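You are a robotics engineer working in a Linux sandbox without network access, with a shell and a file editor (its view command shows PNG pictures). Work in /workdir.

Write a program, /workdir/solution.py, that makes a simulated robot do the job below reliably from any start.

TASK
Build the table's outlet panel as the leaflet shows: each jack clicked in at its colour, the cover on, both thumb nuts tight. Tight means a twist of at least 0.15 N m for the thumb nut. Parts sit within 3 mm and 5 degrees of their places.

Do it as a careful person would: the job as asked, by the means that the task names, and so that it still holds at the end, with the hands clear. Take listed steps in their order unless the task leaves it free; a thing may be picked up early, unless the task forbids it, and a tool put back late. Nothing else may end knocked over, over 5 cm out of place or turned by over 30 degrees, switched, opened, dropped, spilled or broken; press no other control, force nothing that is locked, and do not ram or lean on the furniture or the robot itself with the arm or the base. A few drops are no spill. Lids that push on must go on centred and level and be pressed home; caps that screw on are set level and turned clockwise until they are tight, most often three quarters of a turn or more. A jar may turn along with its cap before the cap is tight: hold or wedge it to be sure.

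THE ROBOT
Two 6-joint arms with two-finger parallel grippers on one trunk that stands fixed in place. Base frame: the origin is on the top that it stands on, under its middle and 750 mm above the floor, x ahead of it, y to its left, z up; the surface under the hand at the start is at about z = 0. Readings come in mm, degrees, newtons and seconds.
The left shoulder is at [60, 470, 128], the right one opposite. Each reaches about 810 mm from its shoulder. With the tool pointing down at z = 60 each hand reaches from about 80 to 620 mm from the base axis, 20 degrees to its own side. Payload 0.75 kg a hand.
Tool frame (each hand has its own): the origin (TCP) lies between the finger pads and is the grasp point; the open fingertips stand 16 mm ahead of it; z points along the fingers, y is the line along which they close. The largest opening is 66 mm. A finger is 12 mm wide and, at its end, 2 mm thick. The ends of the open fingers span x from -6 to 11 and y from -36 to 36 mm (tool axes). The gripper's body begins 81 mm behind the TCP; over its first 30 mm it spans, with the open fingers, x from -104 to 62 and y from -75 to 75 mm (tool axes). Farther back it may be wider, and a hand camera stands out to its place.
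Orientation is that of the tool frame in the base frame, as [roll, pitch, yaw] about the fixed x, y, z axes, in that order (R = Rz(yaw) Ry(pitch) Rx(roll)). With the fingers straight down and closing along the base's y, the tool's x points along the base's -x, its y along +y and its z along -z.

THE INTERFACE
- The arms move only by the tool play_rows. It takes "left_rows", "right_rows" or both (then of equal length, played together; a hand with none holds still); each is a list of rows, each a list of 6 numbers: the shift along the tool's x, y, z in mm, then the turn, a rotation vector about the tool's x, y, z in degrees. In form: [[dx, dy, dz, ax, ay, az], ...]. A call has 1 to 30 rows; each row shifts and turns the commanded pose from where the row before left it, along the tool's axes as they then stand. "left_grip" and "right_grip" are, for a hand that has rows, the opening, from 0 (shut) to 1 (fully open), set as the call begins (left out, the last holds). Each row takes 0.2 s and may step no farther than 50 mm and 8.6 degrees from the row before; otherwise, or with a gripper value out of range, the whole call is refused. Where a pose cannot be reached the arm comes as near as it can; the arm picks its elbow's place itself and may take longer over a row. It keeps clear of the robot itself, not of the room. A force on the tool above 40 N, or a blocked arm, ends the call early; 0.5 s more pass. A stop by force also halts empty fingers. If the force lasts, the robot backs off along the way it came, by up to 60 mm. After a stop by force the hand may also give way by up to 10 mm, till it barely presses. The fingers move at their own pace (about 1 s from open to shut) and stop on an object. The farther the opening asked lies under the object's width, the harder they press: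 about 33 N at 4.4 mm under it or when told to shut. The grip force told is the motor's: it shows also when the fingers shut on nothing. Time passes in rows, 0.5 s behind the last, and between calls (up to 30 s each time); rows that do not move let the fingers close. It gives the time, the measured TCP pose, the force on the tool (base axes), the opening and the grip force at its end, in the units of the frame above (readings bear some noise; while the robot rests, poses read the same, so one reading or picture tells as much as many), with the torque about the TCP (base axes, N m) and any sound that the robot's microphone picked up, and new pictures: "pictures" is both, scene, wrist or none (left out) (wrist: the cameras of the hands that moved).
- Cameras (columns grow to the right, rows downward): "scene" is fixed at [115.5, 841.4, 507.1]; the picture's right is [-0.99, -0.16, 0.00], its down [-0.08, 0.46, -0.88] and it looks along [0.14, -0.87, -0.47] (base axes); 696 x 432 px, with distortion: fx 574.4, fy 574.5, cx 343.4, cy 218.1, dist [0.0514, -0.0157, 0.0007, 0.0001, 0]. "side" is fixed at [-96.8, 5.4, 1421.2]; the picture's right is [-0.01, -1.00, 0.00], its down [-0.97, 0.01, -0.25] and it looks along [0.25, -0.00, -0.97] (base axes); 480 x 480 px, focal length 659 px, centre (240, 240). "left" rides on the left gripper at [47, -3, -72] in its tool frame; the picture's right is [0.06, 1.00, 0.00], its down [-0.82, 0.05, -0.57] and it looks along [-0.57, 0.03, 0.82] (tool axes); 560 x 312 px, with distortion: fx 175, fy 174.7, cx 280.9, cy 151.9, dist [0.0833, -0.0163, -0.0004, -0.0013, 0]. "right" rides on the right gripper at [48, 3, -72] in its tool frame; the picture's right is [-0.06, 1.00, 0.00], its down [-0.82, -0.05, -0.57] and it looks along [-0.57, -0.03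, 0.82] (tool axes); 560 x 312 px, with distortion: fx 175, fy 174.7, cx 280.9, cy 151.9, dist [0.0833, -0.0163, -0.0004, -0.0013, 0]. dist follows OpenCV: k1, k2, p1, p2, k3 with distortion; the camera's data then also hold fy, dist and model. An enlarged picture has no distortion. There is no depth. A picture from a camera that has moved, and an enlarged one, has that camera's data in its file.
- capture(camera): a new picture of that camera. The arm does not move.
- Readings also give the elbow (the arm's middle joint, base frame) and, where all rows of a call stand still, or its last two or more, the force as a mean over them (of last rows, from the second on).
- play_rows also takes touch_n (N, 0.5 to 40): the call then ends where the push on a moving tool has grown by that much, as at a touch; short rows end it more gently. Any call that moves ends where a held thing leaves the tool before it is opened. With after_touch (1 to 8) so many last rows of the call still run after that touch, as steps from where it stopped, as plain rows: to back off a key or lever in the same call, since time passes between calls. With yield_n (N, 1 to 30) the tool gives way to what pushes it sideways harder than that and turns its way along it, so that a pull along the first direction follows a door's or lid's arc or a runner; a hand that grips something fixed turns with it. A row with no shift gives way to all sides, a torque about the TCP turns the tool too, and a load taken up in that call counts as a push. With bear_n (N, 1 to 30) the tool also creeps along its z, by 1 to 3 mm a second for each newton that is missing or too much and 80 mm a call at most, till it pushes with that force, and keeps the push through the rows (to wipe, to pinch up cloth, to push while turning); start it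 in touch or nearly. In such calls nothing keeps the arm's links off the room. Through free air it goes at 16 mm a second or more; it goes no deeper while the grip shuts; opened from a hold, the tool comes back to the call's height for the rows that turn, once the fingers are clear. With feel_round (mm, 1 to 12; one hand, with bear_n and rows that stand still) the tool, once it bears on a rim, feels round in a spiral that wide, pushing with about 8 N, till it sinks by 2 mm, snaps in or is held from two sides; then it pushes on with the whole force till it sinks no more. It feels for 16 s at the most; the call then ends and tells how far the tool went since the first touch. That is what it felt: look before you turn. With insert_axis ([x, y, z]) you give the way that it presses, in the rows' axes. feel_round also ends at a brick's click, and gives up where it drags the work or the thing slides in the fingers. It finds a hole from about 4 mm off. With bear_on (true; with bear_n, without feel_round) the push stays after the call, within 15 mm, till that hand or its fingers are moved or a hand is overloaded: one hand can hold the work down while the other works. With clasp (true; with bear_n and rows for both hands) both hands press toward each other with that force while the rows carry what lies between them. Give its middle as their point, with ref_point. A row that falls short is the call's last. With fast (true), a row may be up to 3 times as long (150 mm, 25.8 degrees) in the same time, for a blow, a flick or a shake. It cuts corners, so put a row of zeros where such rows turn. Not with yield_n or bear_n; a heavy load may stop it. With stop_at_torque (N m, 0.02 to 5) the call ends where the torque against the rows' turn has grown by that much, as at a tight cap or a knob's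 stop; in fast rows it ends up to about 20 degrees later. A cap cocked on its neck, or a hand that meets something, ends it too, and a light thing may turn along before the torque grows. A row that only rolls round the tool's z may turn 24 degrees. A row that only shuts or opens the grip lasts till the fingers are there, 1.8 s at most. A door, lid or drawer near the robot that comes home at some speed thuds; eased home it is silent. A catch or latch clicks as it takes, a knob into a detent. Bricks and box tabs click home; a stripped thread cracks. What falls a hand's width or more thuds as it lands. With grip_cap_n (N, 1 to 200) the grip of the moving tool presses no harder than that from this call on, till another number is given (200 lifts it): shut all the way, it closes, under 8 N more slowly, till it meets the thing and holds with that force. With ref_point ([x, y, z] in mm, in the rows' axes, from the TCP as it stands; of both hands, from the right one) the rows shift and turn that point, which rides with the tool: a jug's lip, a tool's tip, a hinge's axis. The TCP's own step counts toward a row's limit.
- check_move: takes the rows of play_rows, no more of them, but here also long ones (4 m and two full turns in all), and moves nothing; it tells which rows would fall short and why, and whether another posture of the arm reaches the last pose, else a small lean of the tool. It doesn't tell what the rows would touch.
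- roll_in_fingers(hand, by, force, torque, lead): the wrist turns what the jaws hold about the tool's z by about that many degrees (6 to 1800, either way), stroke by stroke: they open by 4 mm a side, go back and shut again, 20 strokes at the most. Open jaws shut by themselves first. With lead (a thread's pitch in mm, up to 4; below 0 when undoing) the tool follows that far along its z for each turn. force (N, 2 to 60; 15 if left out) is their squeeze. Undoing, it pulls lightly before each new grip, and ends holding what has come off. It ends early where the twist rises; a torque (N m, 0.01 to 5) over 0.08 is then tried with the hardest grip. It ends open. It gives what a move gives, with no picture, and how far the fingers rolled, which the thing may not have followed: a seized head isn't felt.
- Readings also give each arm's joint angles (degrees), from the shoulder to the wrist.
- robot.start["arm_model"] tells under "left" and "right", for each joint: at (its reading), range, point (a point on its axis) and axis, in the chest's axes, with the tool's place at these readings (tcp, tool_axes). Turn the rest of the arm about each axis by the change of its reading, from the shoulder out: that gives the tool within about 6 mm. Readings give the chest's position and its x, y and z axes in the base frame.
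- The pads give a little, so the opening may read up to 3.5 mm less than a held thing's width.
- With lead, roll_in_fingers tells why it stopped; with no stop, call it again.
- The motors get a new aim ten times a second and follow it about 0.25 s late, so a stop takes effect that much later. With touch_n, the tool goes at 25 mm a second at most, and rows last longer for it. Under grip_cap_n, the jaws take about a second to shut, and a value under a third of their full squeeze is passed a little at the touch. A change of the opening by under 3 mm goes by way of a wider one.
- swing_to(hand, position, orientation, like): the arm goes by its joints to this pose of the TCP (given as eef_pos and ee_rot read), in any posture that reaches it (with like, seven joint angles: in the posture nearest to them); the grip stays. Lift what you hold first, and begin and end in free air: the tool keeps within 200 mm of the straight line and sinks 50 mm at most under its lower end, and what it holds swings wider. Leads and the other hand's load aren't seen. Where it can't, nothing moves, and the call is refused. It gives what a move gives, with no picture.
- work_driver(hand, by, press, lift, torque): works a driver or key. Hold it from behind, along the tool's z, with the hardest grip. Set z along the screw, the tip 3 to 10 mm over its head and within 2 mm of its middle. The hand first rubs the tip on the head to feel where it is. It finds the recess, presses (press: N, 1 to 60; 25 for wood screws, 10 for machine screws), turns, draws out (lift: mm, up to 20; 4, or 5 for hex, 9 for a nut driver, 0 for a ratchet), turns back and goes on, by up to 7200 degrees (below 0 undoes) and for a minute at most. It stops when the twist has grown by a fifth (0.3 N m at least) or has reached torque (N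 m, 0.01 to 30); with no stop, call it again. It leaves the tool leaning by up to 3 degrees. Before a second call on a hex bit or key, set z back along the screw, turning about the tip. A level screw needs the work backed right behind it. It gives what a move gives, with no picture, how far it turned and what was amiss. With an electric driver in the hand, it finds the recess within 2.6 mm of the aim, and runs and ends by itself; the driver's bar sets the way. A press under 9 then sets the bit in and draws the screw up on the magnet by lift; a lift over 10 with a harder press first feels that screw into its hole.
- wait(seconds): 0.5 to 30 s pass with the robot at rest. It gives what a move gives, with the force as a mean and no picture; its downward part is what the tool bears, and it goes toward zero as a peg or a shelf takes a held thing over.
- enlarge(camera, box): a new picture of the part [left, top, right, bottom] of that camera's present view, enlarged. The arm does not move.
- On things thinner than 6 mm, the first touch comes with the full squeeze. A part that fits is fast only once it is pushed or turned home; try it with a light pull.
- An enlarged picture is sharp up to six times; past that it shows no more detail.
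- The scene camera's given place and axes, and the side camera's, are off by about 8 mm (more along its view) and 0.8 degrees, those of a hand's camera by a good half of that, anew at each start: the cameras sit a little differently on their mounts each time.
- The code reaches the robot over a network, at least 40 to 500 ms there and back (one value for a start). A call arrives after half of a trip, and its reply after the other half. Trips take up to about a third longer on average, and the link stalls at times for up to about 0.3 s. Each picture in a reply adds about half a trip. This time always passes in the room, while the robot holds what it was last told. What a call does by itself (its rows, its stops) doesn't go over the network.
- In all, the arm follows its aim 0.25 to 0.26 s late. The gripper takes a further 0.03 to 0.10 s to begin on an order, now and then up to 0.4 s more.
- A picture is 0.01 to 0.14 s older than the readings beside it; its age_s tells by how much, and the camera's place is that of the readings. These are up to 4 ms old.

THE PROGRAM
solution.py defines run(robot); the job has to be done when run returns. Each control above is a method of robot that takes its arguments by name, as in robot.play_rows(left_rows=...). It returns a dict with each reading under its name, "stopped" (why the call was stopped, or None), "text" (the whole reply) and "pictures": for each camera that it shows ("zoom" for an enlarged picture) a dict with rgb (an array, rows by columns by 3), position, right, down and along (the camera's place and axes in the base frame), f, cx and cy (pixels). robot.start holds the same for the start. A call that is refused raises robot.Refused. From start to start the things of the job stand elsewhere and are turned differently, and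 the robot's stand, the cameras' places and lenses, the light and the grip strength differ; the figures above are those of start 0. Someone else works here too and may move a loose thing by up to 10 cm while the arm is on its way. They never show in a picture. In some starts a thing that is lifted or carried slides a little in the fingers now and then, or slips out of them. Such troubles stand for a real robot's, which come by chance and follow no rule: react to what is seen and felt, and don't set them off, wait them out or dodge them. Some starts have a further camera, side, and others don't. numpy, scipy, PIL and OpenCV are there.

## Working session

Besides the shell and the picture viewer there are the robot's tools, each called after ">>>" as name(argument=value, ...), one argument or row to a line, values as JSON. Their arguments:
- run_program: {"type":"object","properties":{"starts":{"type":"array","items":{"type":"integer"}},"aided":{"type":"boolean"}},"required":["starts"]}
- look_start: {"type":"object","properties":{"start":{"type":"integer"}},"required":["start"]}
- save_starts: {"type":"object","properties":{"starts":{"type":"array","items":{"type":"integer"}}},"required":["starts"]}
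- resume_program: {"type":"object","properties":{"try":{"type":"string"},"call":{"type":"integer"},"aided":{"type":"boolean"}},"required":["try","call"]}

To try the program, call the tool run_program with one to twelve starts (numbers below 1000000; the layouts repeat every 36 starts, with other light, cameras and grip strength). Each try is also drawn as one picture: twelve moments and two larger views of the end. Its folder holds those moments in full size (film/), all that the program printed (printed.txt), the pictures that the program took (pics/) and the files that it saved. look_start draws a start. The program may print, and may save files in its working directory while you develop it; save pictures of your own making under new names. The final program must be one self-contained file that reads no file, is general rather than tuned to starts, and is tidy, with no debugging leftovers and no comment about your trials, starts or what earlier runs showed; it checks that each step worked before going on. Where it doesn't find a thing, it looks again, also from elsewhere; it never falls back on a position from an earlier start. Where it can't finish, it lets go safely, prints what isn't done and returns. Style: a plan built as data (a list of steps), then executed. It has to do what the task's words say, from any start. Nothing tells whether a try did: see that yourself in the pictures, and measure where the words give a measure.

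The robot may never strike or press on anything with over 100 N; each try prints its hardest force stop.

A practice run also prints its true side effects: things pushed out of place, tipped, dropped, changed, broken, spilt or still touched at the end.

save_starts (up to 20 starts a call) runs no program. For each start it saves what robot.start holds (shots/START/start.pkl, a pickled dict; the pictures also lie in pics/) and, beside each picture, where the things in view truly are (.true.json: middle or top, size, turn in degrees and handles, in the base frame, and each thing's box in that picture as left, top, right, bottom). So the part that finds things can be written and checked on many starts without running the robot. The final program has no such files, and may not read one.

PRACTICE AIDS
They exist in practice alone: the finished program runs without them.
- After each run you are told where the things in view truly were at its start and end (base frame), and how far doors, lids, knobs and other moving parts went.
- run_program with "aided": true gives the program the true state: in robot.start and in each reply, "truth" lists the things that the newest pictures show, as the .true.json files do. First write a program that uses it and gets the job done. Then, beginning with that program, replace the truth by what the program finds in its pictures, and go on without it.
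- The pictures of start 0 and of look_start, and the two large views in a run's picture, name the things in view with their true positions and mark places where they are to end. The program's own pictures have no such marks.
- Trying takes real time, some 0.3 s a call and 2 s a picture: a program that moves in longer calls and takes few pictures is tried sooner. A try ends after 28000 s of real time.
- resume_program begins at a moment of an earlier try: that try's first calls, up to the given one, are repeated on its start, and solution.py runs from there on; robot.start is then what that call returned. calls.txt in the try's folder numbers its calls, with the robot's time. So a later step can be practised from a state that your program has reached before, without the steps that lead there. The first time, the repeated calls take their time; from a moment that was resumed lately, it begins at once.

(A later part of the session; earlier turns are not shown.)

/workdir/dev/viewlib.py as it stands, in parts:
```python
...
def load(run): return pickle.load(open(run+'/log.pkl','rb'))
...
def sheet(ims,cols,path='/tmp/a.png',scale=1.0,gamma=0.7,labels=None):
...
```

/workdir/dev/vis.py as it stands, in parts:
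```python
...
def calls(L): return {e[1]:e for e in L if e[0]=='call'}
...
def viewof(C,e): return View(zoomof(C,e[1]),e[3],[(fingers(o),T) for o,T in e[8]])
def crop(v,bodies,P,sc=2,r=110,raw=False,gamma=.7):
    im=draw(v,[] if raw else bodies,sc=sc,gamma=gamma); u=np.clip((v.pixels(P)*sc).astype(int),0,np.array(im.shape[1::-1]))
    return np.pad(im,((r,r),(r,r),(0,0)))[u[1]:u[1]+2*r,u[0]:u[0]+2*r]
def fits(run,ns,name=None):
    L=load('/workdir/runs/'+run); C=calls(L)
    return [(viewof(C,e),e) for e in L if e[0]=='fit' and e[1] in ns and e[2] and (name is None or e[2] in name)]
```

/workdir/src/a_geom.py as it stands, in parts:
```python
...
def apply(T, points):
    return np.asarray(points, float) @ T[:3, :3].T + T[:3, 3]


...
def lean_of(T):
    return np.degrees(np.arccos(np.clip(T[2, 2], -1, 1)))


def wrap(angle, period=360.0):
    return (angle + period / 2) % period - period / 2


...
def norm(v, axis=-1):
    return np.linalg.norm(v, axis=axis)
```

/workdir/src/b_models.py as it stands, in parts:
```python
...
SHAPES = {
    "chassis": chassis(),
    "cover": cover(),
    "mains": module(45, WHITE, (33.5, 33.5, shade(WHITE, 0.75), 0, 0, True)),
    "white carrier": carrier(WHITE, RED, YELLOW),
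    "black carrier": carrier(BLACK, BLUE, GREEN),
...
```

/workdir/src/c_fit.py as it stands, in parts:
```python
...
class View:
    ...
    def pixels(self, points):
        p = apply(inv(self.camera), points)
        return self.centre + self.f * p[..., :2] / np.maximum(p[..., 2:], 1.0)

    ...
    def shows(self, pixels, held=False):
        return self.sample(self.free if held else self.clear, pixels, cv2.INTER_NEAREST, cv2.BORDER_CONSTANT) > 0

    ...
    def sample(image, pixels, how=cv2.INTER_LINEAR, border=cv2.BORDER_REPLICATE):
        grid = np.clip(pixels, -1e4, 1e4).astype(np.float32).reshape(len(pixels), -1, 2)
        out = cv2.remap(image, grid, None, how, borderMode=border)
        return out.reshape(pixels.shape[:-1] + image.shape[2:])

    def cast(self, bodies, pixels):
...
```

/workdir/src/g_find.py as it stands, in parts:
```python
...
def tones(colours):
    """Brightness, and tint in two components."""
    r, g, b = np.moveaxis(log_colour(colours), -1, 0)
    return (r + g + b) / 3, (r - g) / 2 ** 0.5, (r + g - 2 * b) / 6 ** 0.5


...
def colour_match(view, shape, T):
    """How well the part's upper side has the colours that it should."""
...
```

```bash
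cd /workdir && cat src/i_look.py src/j_work.py
```

```text
# ---------------------------------------------------------------- keeping track of the table

# The spots that the cameras look at, as rings round a shoulder: (radius, bearings outward from straight ahead).
SURVEYS = (((170, (80, 30, -20, -80)), (300, (-83, -48, -13, 22)), (430, (17, -8, -33, -58, -80)), (560, (-66, -43, -20, 3))),
           ((140, (110, 55, -50, -105)), (240, (-100, -65, -30, 5, 45)), (365, (28, 0, -24, -46, -69, -92)),
            (495, (-88, -70, -50, -31, -10, 12))))


class Bench:
    """The arms, and what is known of the things on the table."""

    def __init__(self, robot):
        self.robot = robot
        self.arms = [Arm(robot, hand) for hand in ("left", "right")]
        self.calibration = Calibration(self.arms)
        self.things, self.chassis, self.busy, self.views = [], None, None, []

    def use(self, arm):
        """Sends the other arm out of the way."""
        if self.busy is not arm:
            self.arms[arm is self.arms[0]].park()
        self.busy = arm

    def calibrate(self):
        for arm in self.arms[::-1]:
            self.use(arm)
            arm.sync()
            self.calibration.first_look(arm)
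            self.calibration.tour(arm)
        self.chassis = Thing("chassis", self.calibration.chassis)

    def room(self, without=None):
        return Room([t for t in self.things if t is not without], self.chassis.T, self.arms)

    def around(self, view, *without):
        """The things that may hide others in this view."""
        near = [t for t in self.things + [self.chassis] if t not in without]
        return [(t.shape, t.T) for t in near if t.shape.size[0] > 100 or
                np.all(abs(view.pixels(t.middle) - view.centre) < view.centre + 100)]

    def look_at(self, point, distance, arm=None, heading=None, slant=0, box=WIDE_BOX):
        if arm is None:
            arm = min(self.arms, key=lambda a: a.bearing(point)[1] - 60 * (a is self.busy))
        q = arm.facing(np.asarray(point, float), distance, heading, slant)
        if q is None:
            return None
        self.use(arm)
        arm.travel(q, opening=FULL_OPENING)
        return arm.picture(box)

    def survey(self, rings):
        views = []
        for arm in sorted(self.arms, key=lambda a: a is not self.busy):
            outward = np.sign(arm.kin.shoulder[1])
            spots = [arm.kin.shoulder[:2] + r * about_z(outward * a)[:2, 0] for r, bearings in rings for a in bearings]
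            views += [self.look_at((x, y, 20), 340, arm) for x, y in spots if y < 475]
        views = [view for view in views if view]
        self.views += views
        return views

    def may_be(self, thing):
        """Tells whether a loose thing could be there."""
        near = min(arm.bearing(thing.middle)[1] for arm in self.arms)
        return 95 < near < 680 and thing.middle[0] > -60 and not any(thing.overlaps(t) for t in self.things + [self.chassis])

    def accept(self, views, wanted):
        """Adds the wanted things that the views show, with a closer look at the doubtful; returns what is still wanted."""
        wanted = dict(wanted)
        for thing in find_parts(views, wanted, self.may_be):
            if thing.name not in wanted or not self.may_be(thing):
                continue
            count, may_lie = wanted[thing.name]
            first = thing.score
            if thing.score < 0.74 or not thing.upright:
                view = self.look_at(thing.middle, 200) if thing.name != "cover" else None
                closer = find_parts([view], {thing.name: (1, may_lie)}, thing.overlaps) if view else []
                thing = closer[0] if closer else Thing(thing.name, thing.T, thing.score * (view is None))
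            note("cand", thing.name, thing.middle, "%.2f %.2f" % (first, thing.score), thing.upright)
            if thing.score > 0.62:
                self.things.append(thing)
                wanted[thing.name] = (count - 1, may_lie)
                wanted = {name: want for name, want in wanted.items() if want[0]}
        return wanted

    def find_all(self, names):
        wanted = {name: (names.count(name), "jack" in name) for name in SHAPES if name in names}
        for rings in SURVEYS:
            wanted = wanted and self.accept(self.survey(rings), wanted)
        return wanted

    def relocate(self, view, thing, shift, angle):
        """Corrects a resting thing's pose from a view; tells whether the view showed it there."""
        seen = examine(view, thing.name, thing.T, shift, angle, self.around(view, thing), 3 if shift > 2 else 2)
        note("reloc", thing.name, "%.2f" % seen.score, step_of(inv(thing.T) @ seen.T))
        if seen.score > 0.45:
            thing.T = seen.T
        return seen.score > 0.45

    def clutter(self, points):
        """How strong the edges are that the survey showed at these points on the table."""
        rough = []
        for view in self.views:
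            uv = view.pixels(points)
            if view.shows(uv).all():
                rough.append(np.percentile(view.sample(view.roughness, uv), 90))
        return min(rough, default=0.05)
# ---------------------------------------------------------------- handling the parts

def in_part(spread, hold):
    """A spread given in the tool's axes, about the fingertips, as one in the held part's axes."""
    R, tip = hold[:3, :3], apply(hold, (FINGER_X, 0, FINGER_TIP - 4))
    turns = R * np.array(spread[3:])
    return np.block([[R * np.array(spread[:3]), np.cross(tip, np.radians(turns).T).T], [np.zeros((3, 3)), turns]])


class Fitter(Bench):
    """Takes parts up and fits them. hold is the tool's pose in the held part's frame."""

    def pick(self, thing, grasp):
        arm, top = grasp.arm, corners_of(thing.shape, thing.T)[:, 2].max()
        if thing.name == "cover":
            end = min((apply(thing.T, (x, 0, 24)) for x in (-150, 150)), key=lambda p: arm.bearing(p)[1])
            self.relocate(self.look_at(end, 190, arm), thing, 4, 1)
        self.use(arm)
        over = top + 6 - apply(thing.T @ grasp.hold, (FINGER_X, 0, FINGER_TIP))[2]
        arm.travel(arm.joints_for(raised(thing.T @ grasp.hold, over + 45)), opening=min(grasp.opening + 20, FULL_OPENING))
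        if not self.relocate(arm.picture(WIDE_BOX), thing, *((4, 3) if thing.name != "cover" else (1, 0.5))):
            raise Trouble(f"the {thing.name} is not where it was")
        for attempt in range(4):
            arm.settle_on(raised(thing.T @ grasp.hold, over + 2), 20, opening=grasp.opening)
            if not self.relocate(arm.picture(), thing, *((1.5, 1) if thing.name != "cover" else (0.5, 0.3))):
                raise Trouble(f"the {thing.name} is not where it was")
            miss = inv(raised(thing.T @ grasp.hold, over + 2)) @ arm.tool
            note("over", step_of(miss))
            if norm(miss[:2, 3]) < (1.5 if thing.name != "nut" else 0.8) and norm(turn_of(miss[:3, :3])) < 2:
                break
        arm.must(arm.move(thing.T @ grasp.hold, 5))
        before = arm.tool
        arm.hold_still(1, opening=0)
        arm.hold_still(2)
        note("shut", arm.opening, grasp.width, step_of(inv(thing.T @ grasp.hold) @ before), step_of(inv(before) @ arm.tool))
        if abs(arm.opening + 1 - grasp.width) > 3.5:
            raise Trouble(f"the fingers did not close on the {thing.name}")
        self.gripped = self.hold = grasp.hold @ step(step_of(inv(thing.T @ grasp.hold) @ before) * (1, 0, 1, 0, 1, 0))
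        arm.must(arm.follow((arm.joints_for(raised(arm.tool, 15), arm.q[5]), 4), (arm.joints_for(raised(arm.tool, 50), arm.q[5]), 15)))

    def carry(self, arm, thing, T):
        depth = self.hold[2, 3] if thing.upright else 30
        arm.travel(arm.joints_for(T @ self.hold), TRAVEL_HEIGHT + depth + 5)

    def feel_hold(self, arm, view, thing):
        """Finds how the thing sits in the fingers: as it was gripped, unless the view clearly says otherwise."""
        prior, others = arm.tool @ inv(self.gripped), self.around(view, thing)
        T, found, _ = fit(view, thing.shape, prior, in_part((0.5, 0.25, 0.6, 0.4, 0.4, 0.3), self.gripped), others, 0)
        if found < 0.8:
            slid, better, _ = fit(view, thing.shape, prior, in_part((3, 0.4, 3, 0.6, 5, 0.6), self.gripped), others, 3)
            note("  wide", "%.2f %.2f" % (found, better), step_of(inv(self.gripped) @ inv(slid) @ arm.tool))
            if better > max(found + 0.15, 0.5):
                T, found, self.gripped = slid, better, inv(slid) @ arm.tool
        if found < 0.4:
            raise Trouble(f"the {thing.name} is not seen in the fingers")
        self.hold, thing.T = inv(T) @ arm.tool, T
        note("  hold", "%.2f" % found, step_of(inv(self.gripped) @ self.hold))

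    def sight(self, arm, thing, base):
        """Measures, in one picture, the held thing and the base that it goes into."""
        view = arm.picture()
        self.feel_hold(arm, view, thing)
        spread = spread_of(1.2, 0.3, apply(inv(self.chassis.T), arm.tool[:3, 3]))
        T, found, _ = fit(view, self.chassis.shape, self.chassis.T, spread, self.around(view, self.chassis))
        note("  chassis", "%.2f" % found, step_of(inv(self.chassis.T) @ T))
        if found < 0.4:
            raise Trouble("the chassis is not where it was")
        self.shift_panel(T)
        if base is not self.chassis:
            spread = spread_of((0.6, 0.6, 0.2), (0.2, 0.2, 0.7))
            T, found, _ = fit(view, base.shape, base.T, spread, self.around(view, base), searches=1)
            note("  base", "%.2f" % found, step_of(inv(base.T) @ T))
            base.T = T if found > 0.4 else base.T

    def shift_panel(self, T):
        """Takes a new pose of the chassis for all that is fitted to it."""
        change = T @ inv(self.chassis.T)
        for thing in self.things:
            thing.T = change @ thing.T if thing.fitted else thing.T
        self.chassis.T = T

    def miss(self, arm, thing, goal):
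        """How far the held thing's foot is at most from lying over its goal, and how high it is."""
        off = inv(goal) @ arm.tool @ inv(self.hold)
        corners = np.array([(x, y, 0) for x in (-0.5, 0.5) for y in (-0.5, 0.5)]) * thing.shape.size * (thing.name != "nut")
        note("  miss", step_of(off))
        return abs(apply(off, corners) - corners)[:, :2].max(), off[2, 3]

    def lower_into(self, arm, thing, base, seat):
        """Brings the held thing down into its seat, given in the base's frame."""
        kind = KINDS[thing.name]
        self.shift_panel(self.calibration.chassis)
        self.carry(arm, thing, raised(base.T @ seat, kind.clear + 40))
        arm.settle_on(raised(base.T @ seat @ self.hold, kind.clear + 8), 20)
        self.sight(arm, thing, base)
        for attempt in range(8):
            arm.settle_on(raised(base.T @ seat @ self.hold, kind.entry + 5), max(20, kind.clear - kind.entry))
            self.sight(arm, thing, base)
            off, height = self.miss(arm, thing, base.T @ seat)
            note("near", thing.name, off, height)
            if off > 0.7 + 0.25 * attempt:
                continue
            stopped = arm.move(raised(base.T @ seat @ self.hold, -2), 3)
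            off, height = self.miss(arm, thing, base.T @ seat)
            note("down", thing.name, off, height, arm.reply[arm.hand + "_force"], stopped)
            if height < 4:
                return
            self.sight(arm, thing, base)
        raise Trouble(f"the {thing.name} does not go in")

    def let_go(self, arm, thing, width):
        thing.T = arm.tool @ inv(self.hold)
        arm.follow((arm.q, 5))
        arm.hold_still(3, opening=width + 8)
        arm.follow((arm.joints_for(raised(arm.tool, 25), arm.q[5]), 6), (arm.joints_for(raised(arm.tool, 50), arm.q[5]), 15))

    def set_down(self, arm, thing, T, width):
        self.carry(arm, thing, raised(T, 50))
        arm.settle_on(raised(T @ self.hold, 14), 20)
        self.feel_hold(arm, arm.picture(), thing)
        arm.must(arm.move(raised(T @ self.hold, -4), 3))
        self.let_go(arm, thing, width)
        thing.T = flat(*thing.T[:2, 3], 0, yaw_of(thing.T))

    def spots(self, thing):
        """Clear places on the table, those first that both arms reach well."""
        room = self.room(thing)
        ring = np.array([(r * np.cos(a), r * np.sin(a), 4) for r in (0, 15) for a in np.arange(0, 6, 1.0)])
        disc = np.array([(x, y, 2) for x in range(-32, 33, 3) for y in range(-32, 33, 3) if np.hypot(x, y) < 33])
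        spots = []
        for x in range(110, 500, 20):
            for y in range(-200, 201, 20):
                gap = min(room.gap(ring + (x, y, 0) + (0, 0, 12)), room.leaflet - x - 30)
                if gap > 25 and room.gap(ring + (x, y, 0)) > 9:
                    spots.append((max(arm.bearing((x, y))[1] for arm in self.arms) - 2 * min(gap, 34) + max(0, 170 - np.hypot(x, y)), x, y))
        for _, x, y in sorted(spots):
            if self.clutter(disc + (x, y, 0)) < 0.02:
                yield x, y

    def route(self, thing, goals):
        room = self.room(thing)
        direct = best_route(grasps(self.arms, thing, thing.T, room, True), goals, room) if thing.upright else (np.inf, None, None)
        if direct[0] < 45:
            return direct[1:] + (True,)
        best, choices = direct + (True,), grasps(self.arms, thing, thing.T, room, thing.name == "nut")
        for _, (x, y) in zip(range(6), self.spots(thing)):
            for yaw in range(0, 360, 30):
                stop = flat(x, y, 0, yaw)
                cost, grasp, _ = best_route(choices, [stop], room)
                if cost + 15 < best[0]:
                    cost += 15 + best_route(grasps(self.arms, thing, stop, room, True), goals, room)[0]
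                    best = (cost, grasp, stop, False) if cost < best[0] else best
            if np.isfinite(best[0]) and best[0] < 70:
                break
        if best[1] is None:
            raise Trouble(f"there is no way to take the {thing.name}")
        return best[1:]

    def fetch(self, thing, base, seat):
        """Takes the thing up in the way that suits its seat; returns the grasp and the seat as turned."""
        for hop in range(4):
            self.shift_panel(self.calibration.chassis)
            grasp, goal, last = self.route(thing, [base.T @ seat @ flat(0, 0, 0, a) for a in KINDS[thing.name].turns])
            note("ROUTE", thing.name, grasp.arm.hand, round(lean_of(grasp.hold) - 180), grasp.width, round(grasp.cost), last, goal[:2, 3])
            self.pick(thing, grasp)
            if last:
                return grasp, inv(base.T) @ goal
            self.set_down(grasp.arm, thing, goal, grasp.width)
        raise Trouble(f"the {thing.name} could not be brought within reach")

    def insert(self, thing, base, seat):
        grasp, seat = self.fetch(thing, base, seat)
        self.lower_into(grasp.arm, thing, base, seat)
        self.let_go(grasp.arm, thing, grasp.width)
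        thing.T, thing.fitted = base.T @ seat, True
        self.relocate(grasp.arm.picture(), thing, 2.5, 2)
        note("SEATED", thing.name, step_of(inv(base.T @ seat) @ thing.T))
        return grasp
```

```bash
cd /workdir && cat dev/build.sh dev/logger.py dev/e8.py dev/vis.py dev/viewlib.py dev/t33.py dev/t21.py dev/data.py; ls runs; du -sh runs; df -h /workdir | tail -1
```

```text
#!/bin/bash
cd /workdir; python3 - "$@" <<'P'
import glob,sys
parts=[open(f).read().rstrip('\n') for f in sorted(glob.glob('src/[a-z]_*.py'))+['dev/logger.py']+['dev/'+a for a in sys.argv[1:]]]
s='import os\nos.environ["OMP_NUM_THREADS"]=os.environ["OPENBLAS_NUM_THREADS"]="1"\n'+'\n\n\n'.join(parts)+'\n'
compile(s,'s','exec'); open('solution.py','w').write(s)
P
date
import pickle, time, traceback, json, glob, os
np.set_printoptions(suppress=True,linewidth=200,precision=1)
LOG=[]; NOTES=[]; PX=[None]
class Proxy:
    def __init__(s,r): s.r=r; s.start=r.start; s.Refused=r.Refused; s.n=0; s.t=0; PX[0]=s
    def __getattr__(s,name):
        f=getattr(s.r,name)
        def g(**k):
            r=f(**k); s.n+=1; s.t=r.get('time_s',s.t)
            LOG.append(('call',s.n,name,k,r))
            snd=[(a,b) for a,b in r.items() if 'sound' in a or 'heard' in a or 'micro' in a]+[l for l in r.get('text','').split('\n') if 'click' in l or 'thud' in l or 'crack' in l]
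            if r.get('stopped') or snd: note('reply',name,r.get('stopped'),snd)
            return r
        return g
def note(*a):
    NOTES.append('%d %.0f '%(PX[0].n,PX[0].t)+' '.join(('%.1f'%x if isinstance(x,float) else str(x)) for x in a)); open('notes.txt','a').write(NOTES[-1]+'\n')
_fit=fit
def fit(view,shape,prior,spread,others=(),searches=2):
    r=_fit(view,shape,prior,spread,others,searches)
    nm=lambda sh:([n for n,s in SHAPES.items() if s is sh]+[None])[0]
    LOG.append(('fit',PX[0].n,nm(shape),view.camera,prior,r,spread,[(nm(s),T) for s,T in others],[(-2*s.corners[0,4:,1].max(),T) for s,T in view.fingers],searches)); return r
def save(): pickle.dump(LOG,open('log.pkl','wb'))
NAMES={'outlet chassis':'chassis','outlet cover':'cover','barrier':'barrier','end block':'end block','mains module':'mains','fuse module':'fuse','charger module':'charger','video module':'video','blank module':'blank'}
def start_no(): return int(os.getcwd().split('start')[-1].split('_')[0])
def truth(s):
    th={}
    for f in sorted(glob.glob(f'/workdir/shots/{s%36}/pics/*.true.json'),key=lambda f:'side' not in f):
        for t in json.load(open(f))['things']: th.setdefault((t['name'],tuple(t['centre'])),t)
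    out=[]; car=['white carrier','black carrier']; jk=['red jack','yellow jack','blue jack']
    for t in th.values():
        n=NAMES.get(t['name']) or (car.pop(0) if 'carrier' in t['name'] else jk.pop(0))
        out.append((n,flat(*t['centre'][:2],t['foot_top_z'][0],t['yaw']),t['tilt']))
    return out
def dump(b,tag):
    st=dict(n=PX[0].n,place=b.calibration.place,arms=[{k:v for k,v in a.__dict__.items() if k not in('robot','kin','reply')} for a in b.arms],things=[(t.name,t.T,t.fitted) for t in b.things],chassis=b.chassis.T,busy=b.arms.index(b.busy) if b.busy else None)
    pickle.dump(st,open('state_%s.pkl'%tag,'wb')); note('state',tag)
def restore(b,path):
    st=pickle.load(open(path,'rb')); b.calibration.place=st['place']
    for a,d in zip(b.arms,st['arms']): a.__dict__.update(d)
    b.things=[]
    for n,T,f in st['things']: b.things.append(Thing(n,T)); b.things[-1].fitted=f
    b.chassis=Thing('chassis',st['chassis']); b.busy=None if st['busy'] is None else b.arms[st['busy']]
PARTS=['barrier','mains','mains','fuse','charger','video','blank','white carrier','black carrier','red jack','yellow jack','blue jack','green jack','end block','end block','cover','nut','nut']
XS=[0,-124.4,-76.9,-40.65,-15.65,15.65,135.65,51.9,99.4,-1,1,-1,1,STUD_X,-STUD_X,0,STUD_X,-STUD_X]
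def rel(b,arm,T): return step_of(inv(T)@arm.tool@pose((FINGER_X,0,FINGER_TIP)))[:3]
def press(b,t,base,x):
    top=base.T@flat(x*PORT_X,PORT_Y,36.5); best=None
    for arm in b.arms:
        for sign in(1,-1):
            for tilt in range(-30,31,5):
                h=holding(1,sign,tilt,np.zeros(3)); c=min((apply(h,(FINGER_X+e,0,FINGER_TIP)) for e in(-5,5)),key=lambda p:p[2])
                h=pose(-c*(0.7 if tilt else 0,0,1))@h; cost=posture(arm,top@h)[0]+abs(tilt)/3+5*(arm is not b.busy)
                if best is None or cost<best[0]: best=(cost,arm,h,tilt)
    _,arm,h,tilt=best; b.use(arm); note('press',arm.hand,tilt)
    arm.travel(arm.joints_for(raised(top@h,40)),opening=10.6)
    for k in range(2): arm.settle_on(raised(top@h,16),20)
    arm.picture(); note('at',rel(b,arm,top))
    for d in(6,2,-2,-6,-10,-14):
        s=arm.move(raised(top@h,d),3); note('push',d,rel(b,arm,top),arm.reply[arm.hand+'_force'],s,arm.reply['text'][-0:][:0])
        if s: break
    arm.move(raised(top@h,35),5); b.relocate(arm.picture(),t,2.5,2); note('JACK',step_of(inv(top)@t.T))
def screw(b,t,x):
    grasp,seat=b.fetch(t,b.chassis,flat(x,0,STUD_TOP)); arm=grasp.arm
    b.lower_into(arm,t,b.chassis,seat); top=b.chassis.T@seat
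    z=lambda:step_of(inv(top)@arm.tool@inv(b.hold))
    note('nut on',z())
    for k in range(5):
        r=arm.read(b.robot.roll_in_fingers(hand=arm.hand,by=360 if k==0 else 1440,force=15,torque=0.3,lead=1.0)); note('roll',z(),r['text'][:260].replace('\n',' '),[(a,c) for a,c in r.items() if 'left' not in a and 'right' not in a and a not in('text','pictures') and 'chest' not in a])
        arm.picture()
        if r['stopped']: break
    arm.lose_aim(); arm.move(raised(arm.tool,40),5); arm.picture(); t.T=top; t.fitted=True
def run(robot):
    robot=Proxy(robot); t0=time.time(); s=start_no()
    b=Fitter(robot)
    try:
        b.calibrate(); print('missing',b.find_all(PARTS)); dump(b,'cal')
    except Exception: print(traceback.format_exc()[-500:]); save(); return
    for i in {0:range(13),13:range(9),3:[7,8,9,10,11,12],4:[13,14,15,16,17],16:[15,16,17],11:[7,9,10]}[s]:
        n,x=PARTS[i],XS[i]
        try:
            t=[t for t in b.things if t.name==n and not t.fitted][0]
            if 'jack' in n:
                base=[t for t in b.things if t.name==PARTS[7+(i>10)]][0]
                b.insert(t,base,flat(x*PORT_X,PORT_Y,36.5-17)); press(b,t,base,x)
            elif n=='nut': screw(b,t,x)
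            else: b.insert(t,b.chassis,flat(x,0,BAY_TOP if n=='cover' else BAY_FLOOR))
            dump(b,i)
        except Exception:
            print(i,traceback.format_exc()[-200:]); note('FAIL',traceback.format_exc()[-900:])
            if b.busy.opening<52 and b.busy.reply[b.busy.hand+'_grasp_force']>10: break
    print('t',robot.t,round(time.time()-t0),round(time.process_time()))
    save()
import glob
note=lambda *a:None
for f in sorted(glob.glob('/workdir/src/[a-y]_*.py')): exec(compile(open(f).read().replace('self.count = len(members)','self.count = len(members); self.dbg=(keep,mean,normal)'),f,'exec'))
from viewlib import *
np.set_printoptions(suppress=True,linewidth=200,precision=2)
def campose(p): return pose(p['position'],Rotation.from_matrix(np.c_[p['right'],p['down'],p['along']]).as_matrix())
def undist(p):
    if 'dist' not in p: return p
    K=np.array([[p['f'],0,p['cx']-.5],[0,p['fy'],p['cy']-.5],[0,0,1]]); K2=K.copy(); K2[1,1]=p['f']
    q=dict(p); q['rgb']=cv2.undistort(p['rgb'],K,np.array(p['dist']),None,K2); return q
def draw(view,bodies,sc=2,img=None,col=(0,255,0),gamma=0.7):
    if img is None: img=cv2.resize((255*(view.rgb/255.)**gamma).astype(np.uint8),None,fx=sc,fy=sc,interpolation=cv2.INTER_CUBIC)
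    for k,(sh,T) in enumerate(bodies):
        e=Edges(view,sh,T,bodies[:k]+bodies[k+1:],1)
        if not e.count: continue
        s,t=e.peaks()
        for uv,n,ss,tt in zip(e.uv,e.normal,s,t):
            d=np.array([n[1],-n[0]])*2.5
            a,b=[tuple(np.round(((uv+x*d+.5)*sc-.5)*16).astype(int)) for x in(-1,1)]
            cv2.line(img,a,b,col if tt>.4 and abs(ss)<1.1 else (255,0,255),1,cv2.LINE_AA,4)
    return img
def bundle(make,p0,items,fixed=(),iters=4,sig=1.0,verbose=True):
    """items: list of [view,T,others]; make(dict)->Shape"""
    p=dict(p0); names=[k for k in p if k not in fixed]; n=len(names)
    for it in range(iters):
        sh=make(p); alt=[make({**p,k:p[k]+1e-4}) for k in names]
        H=np.eye(n)/sig**2; g=np.array([(p0[k]-p[k])/sig**2 for k in names]); back=[]; rs=[]
        for item in items:
            v,T,oth=item[:3]
            e=Edges(v,sh,T,oth,2 if it<2 else 1)
            if e.count<8: back.append(None); continue
            keep,mean,normal=e.dbg; eye=apply(inv(T),v.camera[:3,3])
            b=v.pixels(apply(T,next(sh.edges(eye))[keep]))
            Jp=[]
            for a in alt:
                pa=next(a.edges(eye))
                Jp.append(mean(((v.pixels(apply(T,pa[keep]))-b)*normal).sum(1))/1e-4)
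            Jp=np.array(Jp).T; s,t=e.peaks(); w=e.weight*t/(1+(s/(1.5 if it<2 else 1))**2)**2*4
            A=e.jacobian.T@(e.jacobian*w[:,None])+np.eye(6)*(item[3] if len(item)>3 else 1e-2); B=e.jacobian.T@(Jp*w[:,None]); a=e.jacobian.T@(w*s)
            H+=Jp.T@(Jp*w[:,None])-B.T@np.linalg.solve(A,B); g+=Jp.T@(w*s)-B.T@np.linalg.solve(A,a); back.append((A,B,a)); rs.append(np.sqrt((w*s*s).sum()/w.sum()))
        d=np.linalg.solve(H,g)
        for k,x in zip(names,d): p[k]+=x
        for item,b in zip(items,back):
            if b: item[1]=item[1]@step(np.linalg.solve(b[0],b[2]-b[1]@d))
    sd=np.sqrt(np.diag(np.linalg.inv(H)))
    if verbose: print('rms %.2f'%np.mean(rs),' '.join('%s=%.2f(%.2f)'%(k,p[k],s) for k,s in zip(names,sd)))
    return p
def darkmask(v,top=110):
    dark=cv2.GaussianBlur(v.rgb.max(2),(0,0),2)<32; dark[:top]=0
    dark=cv2.dilate(cv2.morphologyEx(dark.astype(np.uint8),cv2.MORPH_OPEN,np.ones((9,9))),np.ones((7,7))); v.free[dark>0]=0
    v.free[cv2.dilate((v.rgb.max(2)==0).astype(np.uint8),np.ones((5,5)))>0]=0
def calls(L): return {e[1]:e for e in L if e[0]=='call'}
def zoomof(C,n):
    while 'zoom' not in (C[n][4].get('pictures') or {}): n-=1
    return C[n][4]['pictures']['zoom']
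import json
NAMES={'outlet chassis':'chassis','outlet cover':'cover','barrier':'barrier','end block':'end block','mains module':'mains','fuse module':'fuse','charger module':'charger','video module':'video','blank module':'blank'}
def truth(s):
    import re
    th={}
    for f in sorted(glob.glob(f'/workdir/shots/{s%36}/pics/*.true.json'),key=lambda f:'side' not in f):
        for t in json.load(open(f))['things']: th.setdefault((t['name'],tuple(t['centre'])),t)
    out=[]; car=['white carrier','black carrier']; jk=['red jack','yellow jack','blue jack']
    for t in th.values():
        n=NAMES.get(t['name']) or (car.pop(0) if 'carrier' in t['name'] else jk.pop(0))
        out.append((n,flat(*t['centre'][:2],t['foot_top_z'][0],t['yaw']),t['tilt']))
    return out
def survey(run):
    L=load(run); C=calls(L); out=[]
    for e in L:
        if e[0]=='view' and e[1]=='survey':
            out.append((View(zoomof(C,e[2]),e[6],[(fingers(e[5]),e[7])]),e[3],e[4]))
    return L,out
def viewof(C,e): return View(zoomof(C,e[1]),e[3],[(fingers(o),T) for o,T in e[8]])
def crop(v,bodies,P,sc=2,r=110,raw=False,gamma=.7):
    im=draw(v,[] if raw else bodies,sc=sc,gamma=gamma); u=np.clip((v.pixels(P)*sc).astype(int),0,np.array(im.shape[1::-1]))
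    return np.pad(im,((r,r),(r,r),(0,0)))[u[1]:u[1]+2*r,u[0]:u[0]+2*r]
def fits(run,ns,name=None):
    L=load('/workdir/runs/'+run); C=calls(L)
    return [(viewof(C,e),e) for e in L if e[0]=='fit' and e[1] in ns and e[2] and (name is None or e[2] in name)]
import pickle, glob, numpy as np, cv2
from PIL import Image
def lastrun(k=-1): return sorted(glob.glob('/workdir/runs/*'))[k]
def load(run): return pickle.load(open(run+'/log.pkl','rb'))
def pics(L):
    out=[]
    for e in L:
        for c,p in (e['reply'].get('pictures') or {}).items(): out.append((e['tag'],c,p,e))
    return out
def sheet(ims,cols,path='/tmp/a.png',scale=1.0,gamma=0.7,labels=None):
    ims=[cv2.resize(np.ascontiguousarray(i),None,fx=scale,fy=scale,interpolation=cv2.INTER_CUBIC if scale>1 else cv2.INTER_AREA) for i in ims]
    h=max(i.shape[0] for i in ims); w=max(i.shape[1] for i in ims)
    rows=(len(ims)+cols-1)//cols
    W=np.zeros((rows*h,cols*w,3),np.uint8)
    for k,i in enumerate(ims):
        i=(255*(i/255.)**gamma).astype(np.uint8)
        if labels: cv2.putText(i,str(labels[k]),(4,14),0,0.45,(255,255,0),1)
        W[(k//cols)*h:(k//cols)*h+i.shape[0],(k%cols)*w:(k%cols)*w+i.shape[1]]=i
    Image.fromarray(W).save(path)
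from vis import *
import sys
ims=[];labs=[]
for run in sorted(glob.glob('/workdir/runs/012*')):
    L=load(run); C=calls(L); grasps_=[]; last=None
    for e in L:
        if e[0]=='call' and any(e[3].get(h+'_grip')==0 for h in('left','right')): grasps_.append([])
        if e[0]=='fit' and e[9]==0 and grasps_: grasps_[-1].append(e)
    for g in grasps_:
        if len(g)<2: continue
        a,b=g[:2]; sh=SHAPES[a[2]]; hold=inv(a[4])@a[8][0][1]; v=viewof(C,b).together_with(viewof(C,a)); tool=b[8][0][1]; pr=tool@inv(hold)
        T,f,_=fit(v,sh,pr,in_part((.5,.25,.6,.4,.4,.3),hold),(),0); T2,f2,_=fit(v,sh,pr,in_part((3,.4,3,.6,5,.6),hold),(),3)
        np.set_printoptions(precision=1)
        print(run[-2:],b[1],'%-8s tilt %3.0f'%(a[2][:8],step_of(inv(pose((0,0,0),down(0)))@pose((0,0,0),hold[:3,:3]))[4] if 0 else lean_of(hold)-180),'%.2f'%f,step_of(inv(pr)@T)[[0,1,2,3,4]],'%.2f'%f2,step_of(inv(pr)@T2)[[0,1,2,3,4]])
        ims.append(crop(v,[(sh,T2)],apply(T2,(0,0,sh.size[2]/2)),1,110,gamma=.6)); labs.append('%s %d'%(run[-2:],b[1]))
sheet(ims,6,gamma=1,labels=labs)
from data import *
import sys,time
cv2.setNumThreads(1)
ORDER=['cover','mains','white carrier','black carrier','fuse','video','end block','charger','barrier','nut','red jack','yellow jack','blue jack','green jack','blank']
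for s in map(int,sys.argv[1:]):
    V,ch,tr,G,g=dataset(s); t0=time.time()
    wanted={n:(2 if n in('mains','end block','nut') else 1,'jack' in n) for n in ORDER}
    C=Thing('chassis',ch)
    F=find_parts(V,wanted,lambda t:not C.overlaps(t) and 0<t.middle[0]<620)
    pickle.dump([(t.name,t.T,t.score,0) for t in F],open('/tmp/F%d.pkl'%s,'wb'))
    out='start %d %.0fs'%(s,time.time()-t0)
    for n in wanted:
        mine=[t for t in F if t.name==n]
        def tag(t):
            d=[(norm((t.middle-Thing(m,T).middle)[:2]),m) for m,T,_ in tr]; d,m=min(d)
            return '%.2f%s%s'%(t.score,'' if t.upright else 'L','*' if d<12 and m==n else '='+m[:5] if d<15 else '(%d,%d)'%tuple(t.middle[:2]))
        out+=' | %s '%n[:7]+' '.join(tag(t) for t in mine[:wanted[n][0]+1])
    print(out)
from vis import *
RUNS={0:'010_start0',3:'010_start3',4:'010_start4',9:'010_start9',11:'010_start11',16:'010_start16',13:'009_start13'}
def dataset(s):
    L,V=survey('/workdir/runs/'+RUNS[s]); C=calls(L); up=pose((0,0,4))
    cal=[e for e in L if e[0]=='cal'][0]; ch=flat(*cal[1][:2],0,cal[1][2]); g={'left':[],'right':[]}
    for e in L:
        if e[0]=='fit' and e[2]==['chassis'] and e[5][1]>.6:
            n=e[1]
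            while 'zoom' not in (C[n][4].get('pictures') or {}): n-=1
            v=View(zoomof(C,n),e[3]); T=e[5][0]@pose((0,0,-4)); P=apply(T,[(x,38,8.4) for x in range(-180,181,5)]); uv=v.pixels(P)
            ok=v.shows(uv)&(uv[:,1]<150)
            if ok.sum()>5: g[C[n][3]['camera']].append(np.median(v.sample(v.smooth,uv[ok]),0))
    G={h:np.median(g[h],0) for h in g}
    tr=truth(s); off=ch[:3,3]-tr[0][1][:3,3]
    out=[]
    for v,h,q in V:
        p=v.picture
        out.append(View(p,up@v.camera,[(sh,up@T) for sh,T in v.fingers]))
    return out,ch,[(n,pose(off)@T,t) for n,T,t in tr[1:]],G,g
if __name__=='__main__':
    S={}
    for s in RUNS:
        V,ch,tr,G,g=dataset(s); print(s,G['left'].round(),G['right'].round(),'spread %.2f %.2f'%tuple(np.std(np.log(np.array(g[h]).mean(1))) for h in g))
        for n,T,t in tr:
            if t: continue
            sh=SHAPES[n]
            for v in V:
                P=sh.size*(0,0,1)+np.array([(x,y,0) for x in np.linspace(-.42,.42,12) for y in np.linspace(-.38,.38,12)])*sh.size
                if n=='cover': P=np.array([(x,y,24) for x in (-180,-156,156,180) for y in (-15,0,15)])
                ok=v.shows(v.pixels(apply(T,P)))
                if ok.mean()<(.99 if n!='cover' else .4): continue
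                T2,f,_=fit(v,sh,T,spread_of((4,4,2),(.5,.5,2)))
                uv=v.pixels(apply(T2,P))[ok]; exp=v.cast([(sh,T2)],uv)[1]; obs=v.sample(v.smooth,uv); main=norm(exp-sh.colour[1 if len(sh.colour)>1 and n!='cover' else 0])<1
                S.setdefault((n,'f'),[]).append(f)
                for c in set(map(tuple,exp)):
                    m=(exp==c).all(1)
                    if m.sum()>=5 and f>.5: S.setdefault((n,tuple(int(x) for x in c)),[]).append(np.median(obs[m],0))
    for k in sorted(S,key=str):
        a=np.array(S[k])
        if k[1]=='f': print(k[0],'found',np.percentile(a,[0,10,50]),len(a)); continue
        l=log_colour(a); lum=l.mean(1); c=l-lum[:,None]
        print('   ',k,np.median(a,0).round(),'lum',np.percentile(lum-np.median(lum),[0,10,90,100]),'chroma dev',np.percentile(norm(c-np.median(c,0)),[50,90,100]))
002_start1
003_start0
004_start0
005_start0
006_start0
007_start0
007_start1
008_start0
008_start1
009_start0
009_start13
010_start0
010_start11
010_start16
010_start3
010_start4
010_start9
011_start0
012_start0
012_start11
012_start13
012_start16
012_start3
012_start4
945M	runs
/dev/vda        252G  2.4G   79G   3% /
```

View /workdir/start0/pics/000_side.png

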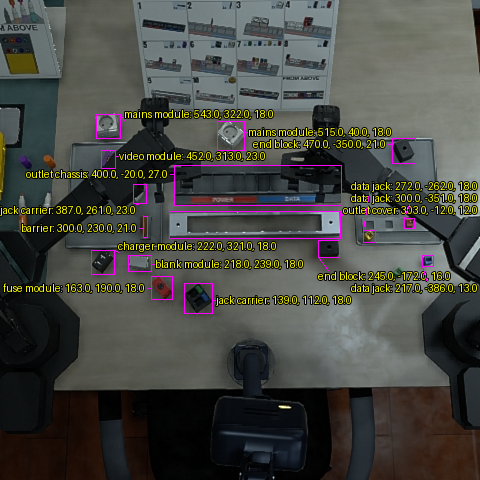

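```bash
cd /workdir && ls runs/012_start16 runs/012_start4 | head -40; tail -30 runs/012_start16/notes.txt | cut -c1-200; grep -n "cand" runs/012_start{3,4,16}/notes.txt | grep -v " 0.[89].* True" | cut -c1-140
```

```text
runs/012_start16:
calls.txt
film
film.png
log.pkl
notes.txt
pics
printed.txt
solution.py
state_15.pkl
state_cal.pkl

runs/012_start4:
calls.txt
film
film.png
log.pkl
notes.txt
pics
printed.txt
solution.py
state_13.pkl
state_14.pkl
state_15.pkl
state_cal.pkl
257 372 FAIL Traceback (most recent call last):
  File "solution.py", line 1453, in run
    elif n=='nut': screw(b,t,x)
                   ~~~~~^^^^^^^
  File "solution.py", line 1431, in screw
    grasp,seat=b.fetch(t,b.chassis,flat(x,0,STUD_TOP)); arm=grasp.arm
               ~~~~~~~^^^^^^^^^^^^^^^^^^^^^^^^^^^^^^^^
  File "solution.py", line 1351, in fetch
    self.pick(thing, grasp)
    ~~~~~~~~~^^^^^^^^^^^^^^
  File "solution.py", line 1212, in pick
    raise Trouble(f"the {thing.name} is not where it was")
<run_path>.Trouble: the nut is not where it was

257 372 ROUTE nut right 0 24.1 3 False [170.   0.]
259 378 reloc nut 0.31 [-0.6 -0.9  1.9  0.   0.  -0. ]
259 378 FAIL Traceback (most recent call last):
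  File "solution.py", line 1453, in run
    elif n=='nut': screw(b,t,x)
                   ~~~~~^^^^^^^
  File "solution.py", line 1431, in screw
    grasp,seat=b.fetch(t,b.chassis,flat(x,0,STUD_TOP)); arm=grasp.arm
               ~~~~~~~^^^^^^^^^^^^^^^^^^^^^^^^^^^^^^^^
  File "solution.py", line 1351, in fetch
    self.pick(thing, grasp)
    ~~~~~~~~~^^^^^^^^^^^^^^
  File "solution.py", line 1208, in pick
    raise Trouble(f"the {thing.name} is not where it was")
<run_path>.Trouble: the nut is not where it was

runs/012_start3/notes.txt:15:125 212 cand blue jack [ 219.7 -395.8   15.7] 0.79 0.79 True
runs/012_start3/notes.txt:16:125 212 cand black carrier [458.2 249.5  21.2] 0.78 0.78 True
runs/012_start3/notes.txt:17:125 212 cand yellow jack [ 362.6 -318.6   15.6] 0.74 0.74 True
runs/012_start3/notes.txt:18:129 247 cand green jack [ 364.6 -355.5   10.2] 0.69 0.51 False
runs/012_start3/notes.txt:19:131 251 cand green jack [ 366. -372.   15.] 0.43 0.00 False
runs/012_start3/notes.txt:20:213 390 cand green jack [ 364.2 -358.6   16.7] 0.72 0.55 True
runs/012_start3/notes.txt:21:215 393 cand green jack [ 300.9 -400.8    8.2] 0.39 0.37 False
runs/012_start3/notes.txt:22:217 396 cand green jack [ 364.2 -359.1   16.4] 0.38 0.62 True
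runs/012_start4/notes.txt:15:125 215 cand mains [513.5 157.1  20.2] 0.79 0.79 True
runs/012_start4/notes.txt:16:125 215 cand blue jack [ 278.  -548.2   15.3] 0.79 0.79 True
runs/012_start4/notes.txt:17:127 249 cand green jack [ 316.8 -344.9   10.9] 0.71 0.58 False
runs/012_start4/notes.txt:18:131 255 cand red jack [ 228.7 -429.4   16.7] 0.67 0.58 True
runs/012_start4/notes.txt:19:134 261 cand red jack [350.  285.7  10.5] 0.57 0.00 False
runs/012_start4/notes.txt:20:137 268 cand green jack [ 253.8 -317.6   11.4] 0.41 0.39 False
runs/012_start4/notes.txt:21:139 272 cand green jack [ 308.4 -360.2   16.3] 0.39 0.00 False
runs/012_start4/notes.txt:22:141 275 cand green jack [ 254.1 -360.8   11.7] 0.38 0.35 False
runs/012_start4/notes.txt:23:222 401 cand green jack [ 315.9 -346.7   15.6] 0.76 0.76 True
runs/012_start4/notes.txt:24:225 424 cand red jack [ 229.6 -429.    16.3] 0.69 0.56 True
runs/012_start16/notes.txt:13:125 158 cand end block [ 235.9 -462.    17.4] 0.79 0.79 True
runs/012_start16/notes.txt:14:125 158 cand barrier [305.2 230.3  18.8] 0.79 0.79 True
runs/012_start16/notes.txt:15:125 158 cand yellow jack [ 362.1 -318.3   15.8] 0.74 0.74 True
runs/012_start16/notes.txt:16:125 158 cand black carrier [415.7 376.7  21.3] 0.74 0.74 True
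runs/012_start16/notes.txt:17:127 191 cand nut [ 440.4 -383.4    9.4] 0.66 0.61 True
runs/012_start16/notes.txt:18:131 194 cand green jack [ 369.3 -359.8   12.7] 0.65 0.54 False
runs/012_start16/notes.txt:19:133 197 cand green jack [ 375.5 -444.2   15.7] 0.39 0.41 False
runs/012_start16/notes.txt:20:135 200 cand green jack [ 374.3 -402.2   11.4] 0.38 0.39 False
runs/012_start16/notes.txt:22:217 308 cand green jack [ 362.8 -362.4   10.6] 0.67 0.54 False
runs/012_start16/notes.txt:23:219 311 cand green jack [ 371.7 -444.4   10.7] 0.39 0.37 False
runs/012_start16/notes.txt:24:221 313 cand green jack [ 366.8 -402.9   10.6] 0.36 0.40 False
```

```bash
cd /workdir/dev && cat > t34.py <<'E'
from vis import *
import sys
S={}
ims=[];labs=[]
for run in sorted(glob.glob('/workdir/runs/012*')):
    L=load(run); C=calls(L); seen=set()
    for e in L:
        if e[0]!='fit' or e[2] in(None,'chassis') or e[9]==0 or e[5][1]<0.55: continue
        v=viewof(C,e); T=e[5][0]; sh=SHAPES[e[2]]
        d=norm(v.camera[:3,3]-T[:3,3])
        if lean_of(T)>20 or T[2,3]>30 or (e[1],e[2]) in seen or d>260: continue
        seen.add((e[1],e[2]))
        box_ = v.pixels(apply(T, sh.corners.reshape(-1, 3)))
        lo, hi = np.maximum(box_.min(0), 0), np.minimum(box_.max(0), v.rgb.shape[1::-1])
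        uv = np.stack(np.meshgrid(*np.linspace(lo, hi, 24).T), -1).reshape(-1, 2)
        depth, ex = v.cast([(sh, T)], uv)
        keep=v.shows(uv)&np.isfinite(depth)&(abs(ex-sh.main_colour).max(1)<.1)
        if keep.sum()<8: continue
        s=np.median(np.array(tones(v.sample(v.even,uv[keep]))),1); x=np.array(tones(sh.main_colour))
        ray=v.camera[:3,3]-T[:3,3]; sl=np.degrees(np.arccos(ray[2]/norm(ray)))
        S.setdefault(e[2],[]).append((int(run.split('start')[1]),e[1],d,sl,e[5][1],colour_match(v,sh,T),s[0]-x[0],norm(s[1:])/max(norm(x[1:]),.2),wrap(np.degrees(np.arctan2(s[2],s[1])-np.arctan2(x[2],x[1])))))
for k,a in S.items():
    a=np.array(a); print(k,len(a),'tint %.2f'%norm(np.array(tones(SHAPES[k].main_colour))[1:]),'cm',np.percentile(a[:,5],[0,50]),'light',np.percentile(a[:,6],[0,50,100]),'sat',np.percentile(a[:,7],[0,50,100]),'hue',np.percentile(a[:,8],[0,50,100]))
    if k in('green jack','nut','barrier'): print(np.round(a[:8],2))
E
python3 t34.py
```

```text
blue jack 9 tint 0.70 cm [0.25 0.45] light [-0.42 -0.13  0.08] sat [0.08 1.03 1.61] hue [-6.97 -0.9  19.27]
black carrier 11 tint 0.08 cm [0.3  0.55] light [-0.76 -0.23  0.25] sat [0.08 0.43 0.63] hue [-28.19 -15.22 -11.52]
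yellow jack 7 tint 1.00 cm [0.23 0.58] light [-0.93 -0.36  0.13] sat [0.65 1.23 1.45] hue [-1.97  0.17  1.54]
barrier 7 tint 0.96 cm [0.53 0.6 ] light [-0.32 -0.16  0.2 ] sat [0.43 1.25 1.39] hue [-11.6    3.81   6.73]
[[  0.   138.   180.1    4.84   0.66   0.86  -0.01   1.1    2.41]
 [  0.   140.   137.91   5.7    0.62   0.53  -0.32   1.25   3.81]
 [ 13.   129.   178.69  19.98   0.72   0.6   -0.16   1.39   6.73]
 [ 13.   131.   138.61  27.16   0.97   0.66  -0.2    1.33   5.54]
 [ 13.   133.   143.72  23.96   0.95   0.56  -0.22   1.37   6.27]
 [ 13.   140.   128.08  33.57   0.84   0.59   0.2    0.43 -11.6 ]
 [ 13.   149.   165.25  22.11   0.71   0.72   0.16   0.48 -10.16]]
mains 22 tint 0.02 cm [0.26 0.6 ] light [-0.66 -0.24 -0.13] sat [0.01 0.22 0.28] hue [ 24.38 104.27 169.59]
fuse 10 tint 0.91 cm [0.33 0.8 ] light [-0.58  0.07  0.22] sat [0.65 0.73 1.5 ] hue [-4.46 -2.44  2.24]
charger 13 tint 0.08 cm [0.32 0.63] light [-0.61 -0.31  0.02] sat [0.3  0.53 0.66] hue [-30.88  -3.92   4.31]
video 5 tint 0.54 cm [0.67 0.81] light [-0.19 -0.11 -0.09] sat [0.92 0.98 1.  ] hue [-6.24 -5.33 -4.78]
blank 1 tint 0.02 cm [0.67 0.67] light [-0.36 -0.36 -0.36] sat [0.37 0.37 0.37] hue [-19.55 -19.55 -19.55]
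white carrier 12 tint 0.02 cm [0.05 0.59] light [-0.52 -0.42 -0.14] sat [0.04 0.08 0.4 ] hue [-149.12   80.09  129.46]
red jack 8 tint 0.91 cm [0.36 0.66] light [-0.59 -0.07  0.23] sat [0.47 0.66 1.36] hue [-5.2  -0.97  0.38]
green jack 15 tint 0.65 cm [0.2  0.28] light [-0.95  0.09  0.38] sat [0.03 0.48 1.4 ] hue [-6.76 10.25 69.1 ]
[[  0.   449.   179.88  15.06   0.87   0.34  -0.43   1.34  10.25]
 [  0.   451.   137.5   19.79   0.92   0.2   -0.95   1.4    3.11]
 [ 16.   131.   212.75   1.12   0.56   0.58   0.32   0.58   7.89]
 [ 16.   133.   207.52   1.15   0.61   0.27  -0.17   0.19  69.1 ]
 [ 16.   135.   209.04   1.14   0.61   0.28  -0.1    0.18  68.97]
 [ 16.   217.   214.16   0.58   0.57   0.61   0.22   0.67   8.2 ]
 [ 16.   219.   213.23   0.99   0.61   0.28  -0.12   0.19  68.57]
 [ 16.   221.   211.9    1.14   0.61   0.28  -0.06   0.18  68.04]]
nut 10 tint 0.81 cm [0.24 0.62] light [-0.97 -0.34  0.04] sat [1.06 1.2  1.45] hue [2.   3.37 4.26]
[[ 16.   127.   203.98   1.07   0.88   0.46  -0.47   1.06   2.32]
 [ 16.   255.   156.19  18.01   0.66   0.56  -0.49   1.16   2.73]
 [ 16.   259.   151.99  16.6    0.63   0.24  -0.97   1.22   2.  ]
 [  4.   311.   163.21  21.18   0.76   0.79   0.     1.08   3.89]
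 [  4.   315.   156.53  18.07   0.65   0.77   0.04   1.08   3.84]
 [  4.   317.   116.54  25.49   0.66   0.68  -0.03   1.19   4.17]
 [  4.   319.   118.    25.08   0.61   0.69  -0.02   1.21   4.26]
 [  4.   328.    97.6   29.14   0.7    0.27  -0.76   1.34   4.01]]
cover 6 tint 0.05 cm [0.4  0.51] light [-0.59 -0.31 -0.1 ] sat [0.26 0.45 0.51] hue [-27.44 -14.1   -8.79]
end block 8 tint 0.08 cm [0.46 0.64] light [-0.6   0.03  0.38] sat [0.41 0.47 0.51] hue [-32.19 -31.16 -28.74]
```

```bash
cd /workdir/dev && cat > t35.py <<'E'
from vis import *
ims=[];labs=[]
for run,n,nm in [('012_start16',131,'green jack'),('012_start16',217,'green jack'),('012_start3',129,'green jack'),('012_start3',215,'green jack'),('012_start3',217,'green jack'),('012_start4',127,'green jack'),('012_start4',131,'red jack'),('012_start4',225,'red jack'),('012_start16',127,'nut'),('012_start16',255,'nut'),('012_start4',311,'nut'),('012_start4',317,'nut')]:
    F=fits(run,[n],[nm])
    if not F: print('none',run,n); continue
    v,e=max(F,key=lambda f:f[1][5][1]*colour_match(f[0],SHAPES[nm],f[1][5][0])**.5); T=e[5][0]
    ims.append(crop(v,[(SHAPES[nm],T)],apply(T,(0,0,10)),3,110,raw=True)); labs.append('%s %d %.2f'%(run[-2:],n,e[5][1]))
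sheet(ims,6,gamma=1,labels=labs)
E
python3 t35.py
```

```text
(no output)
```

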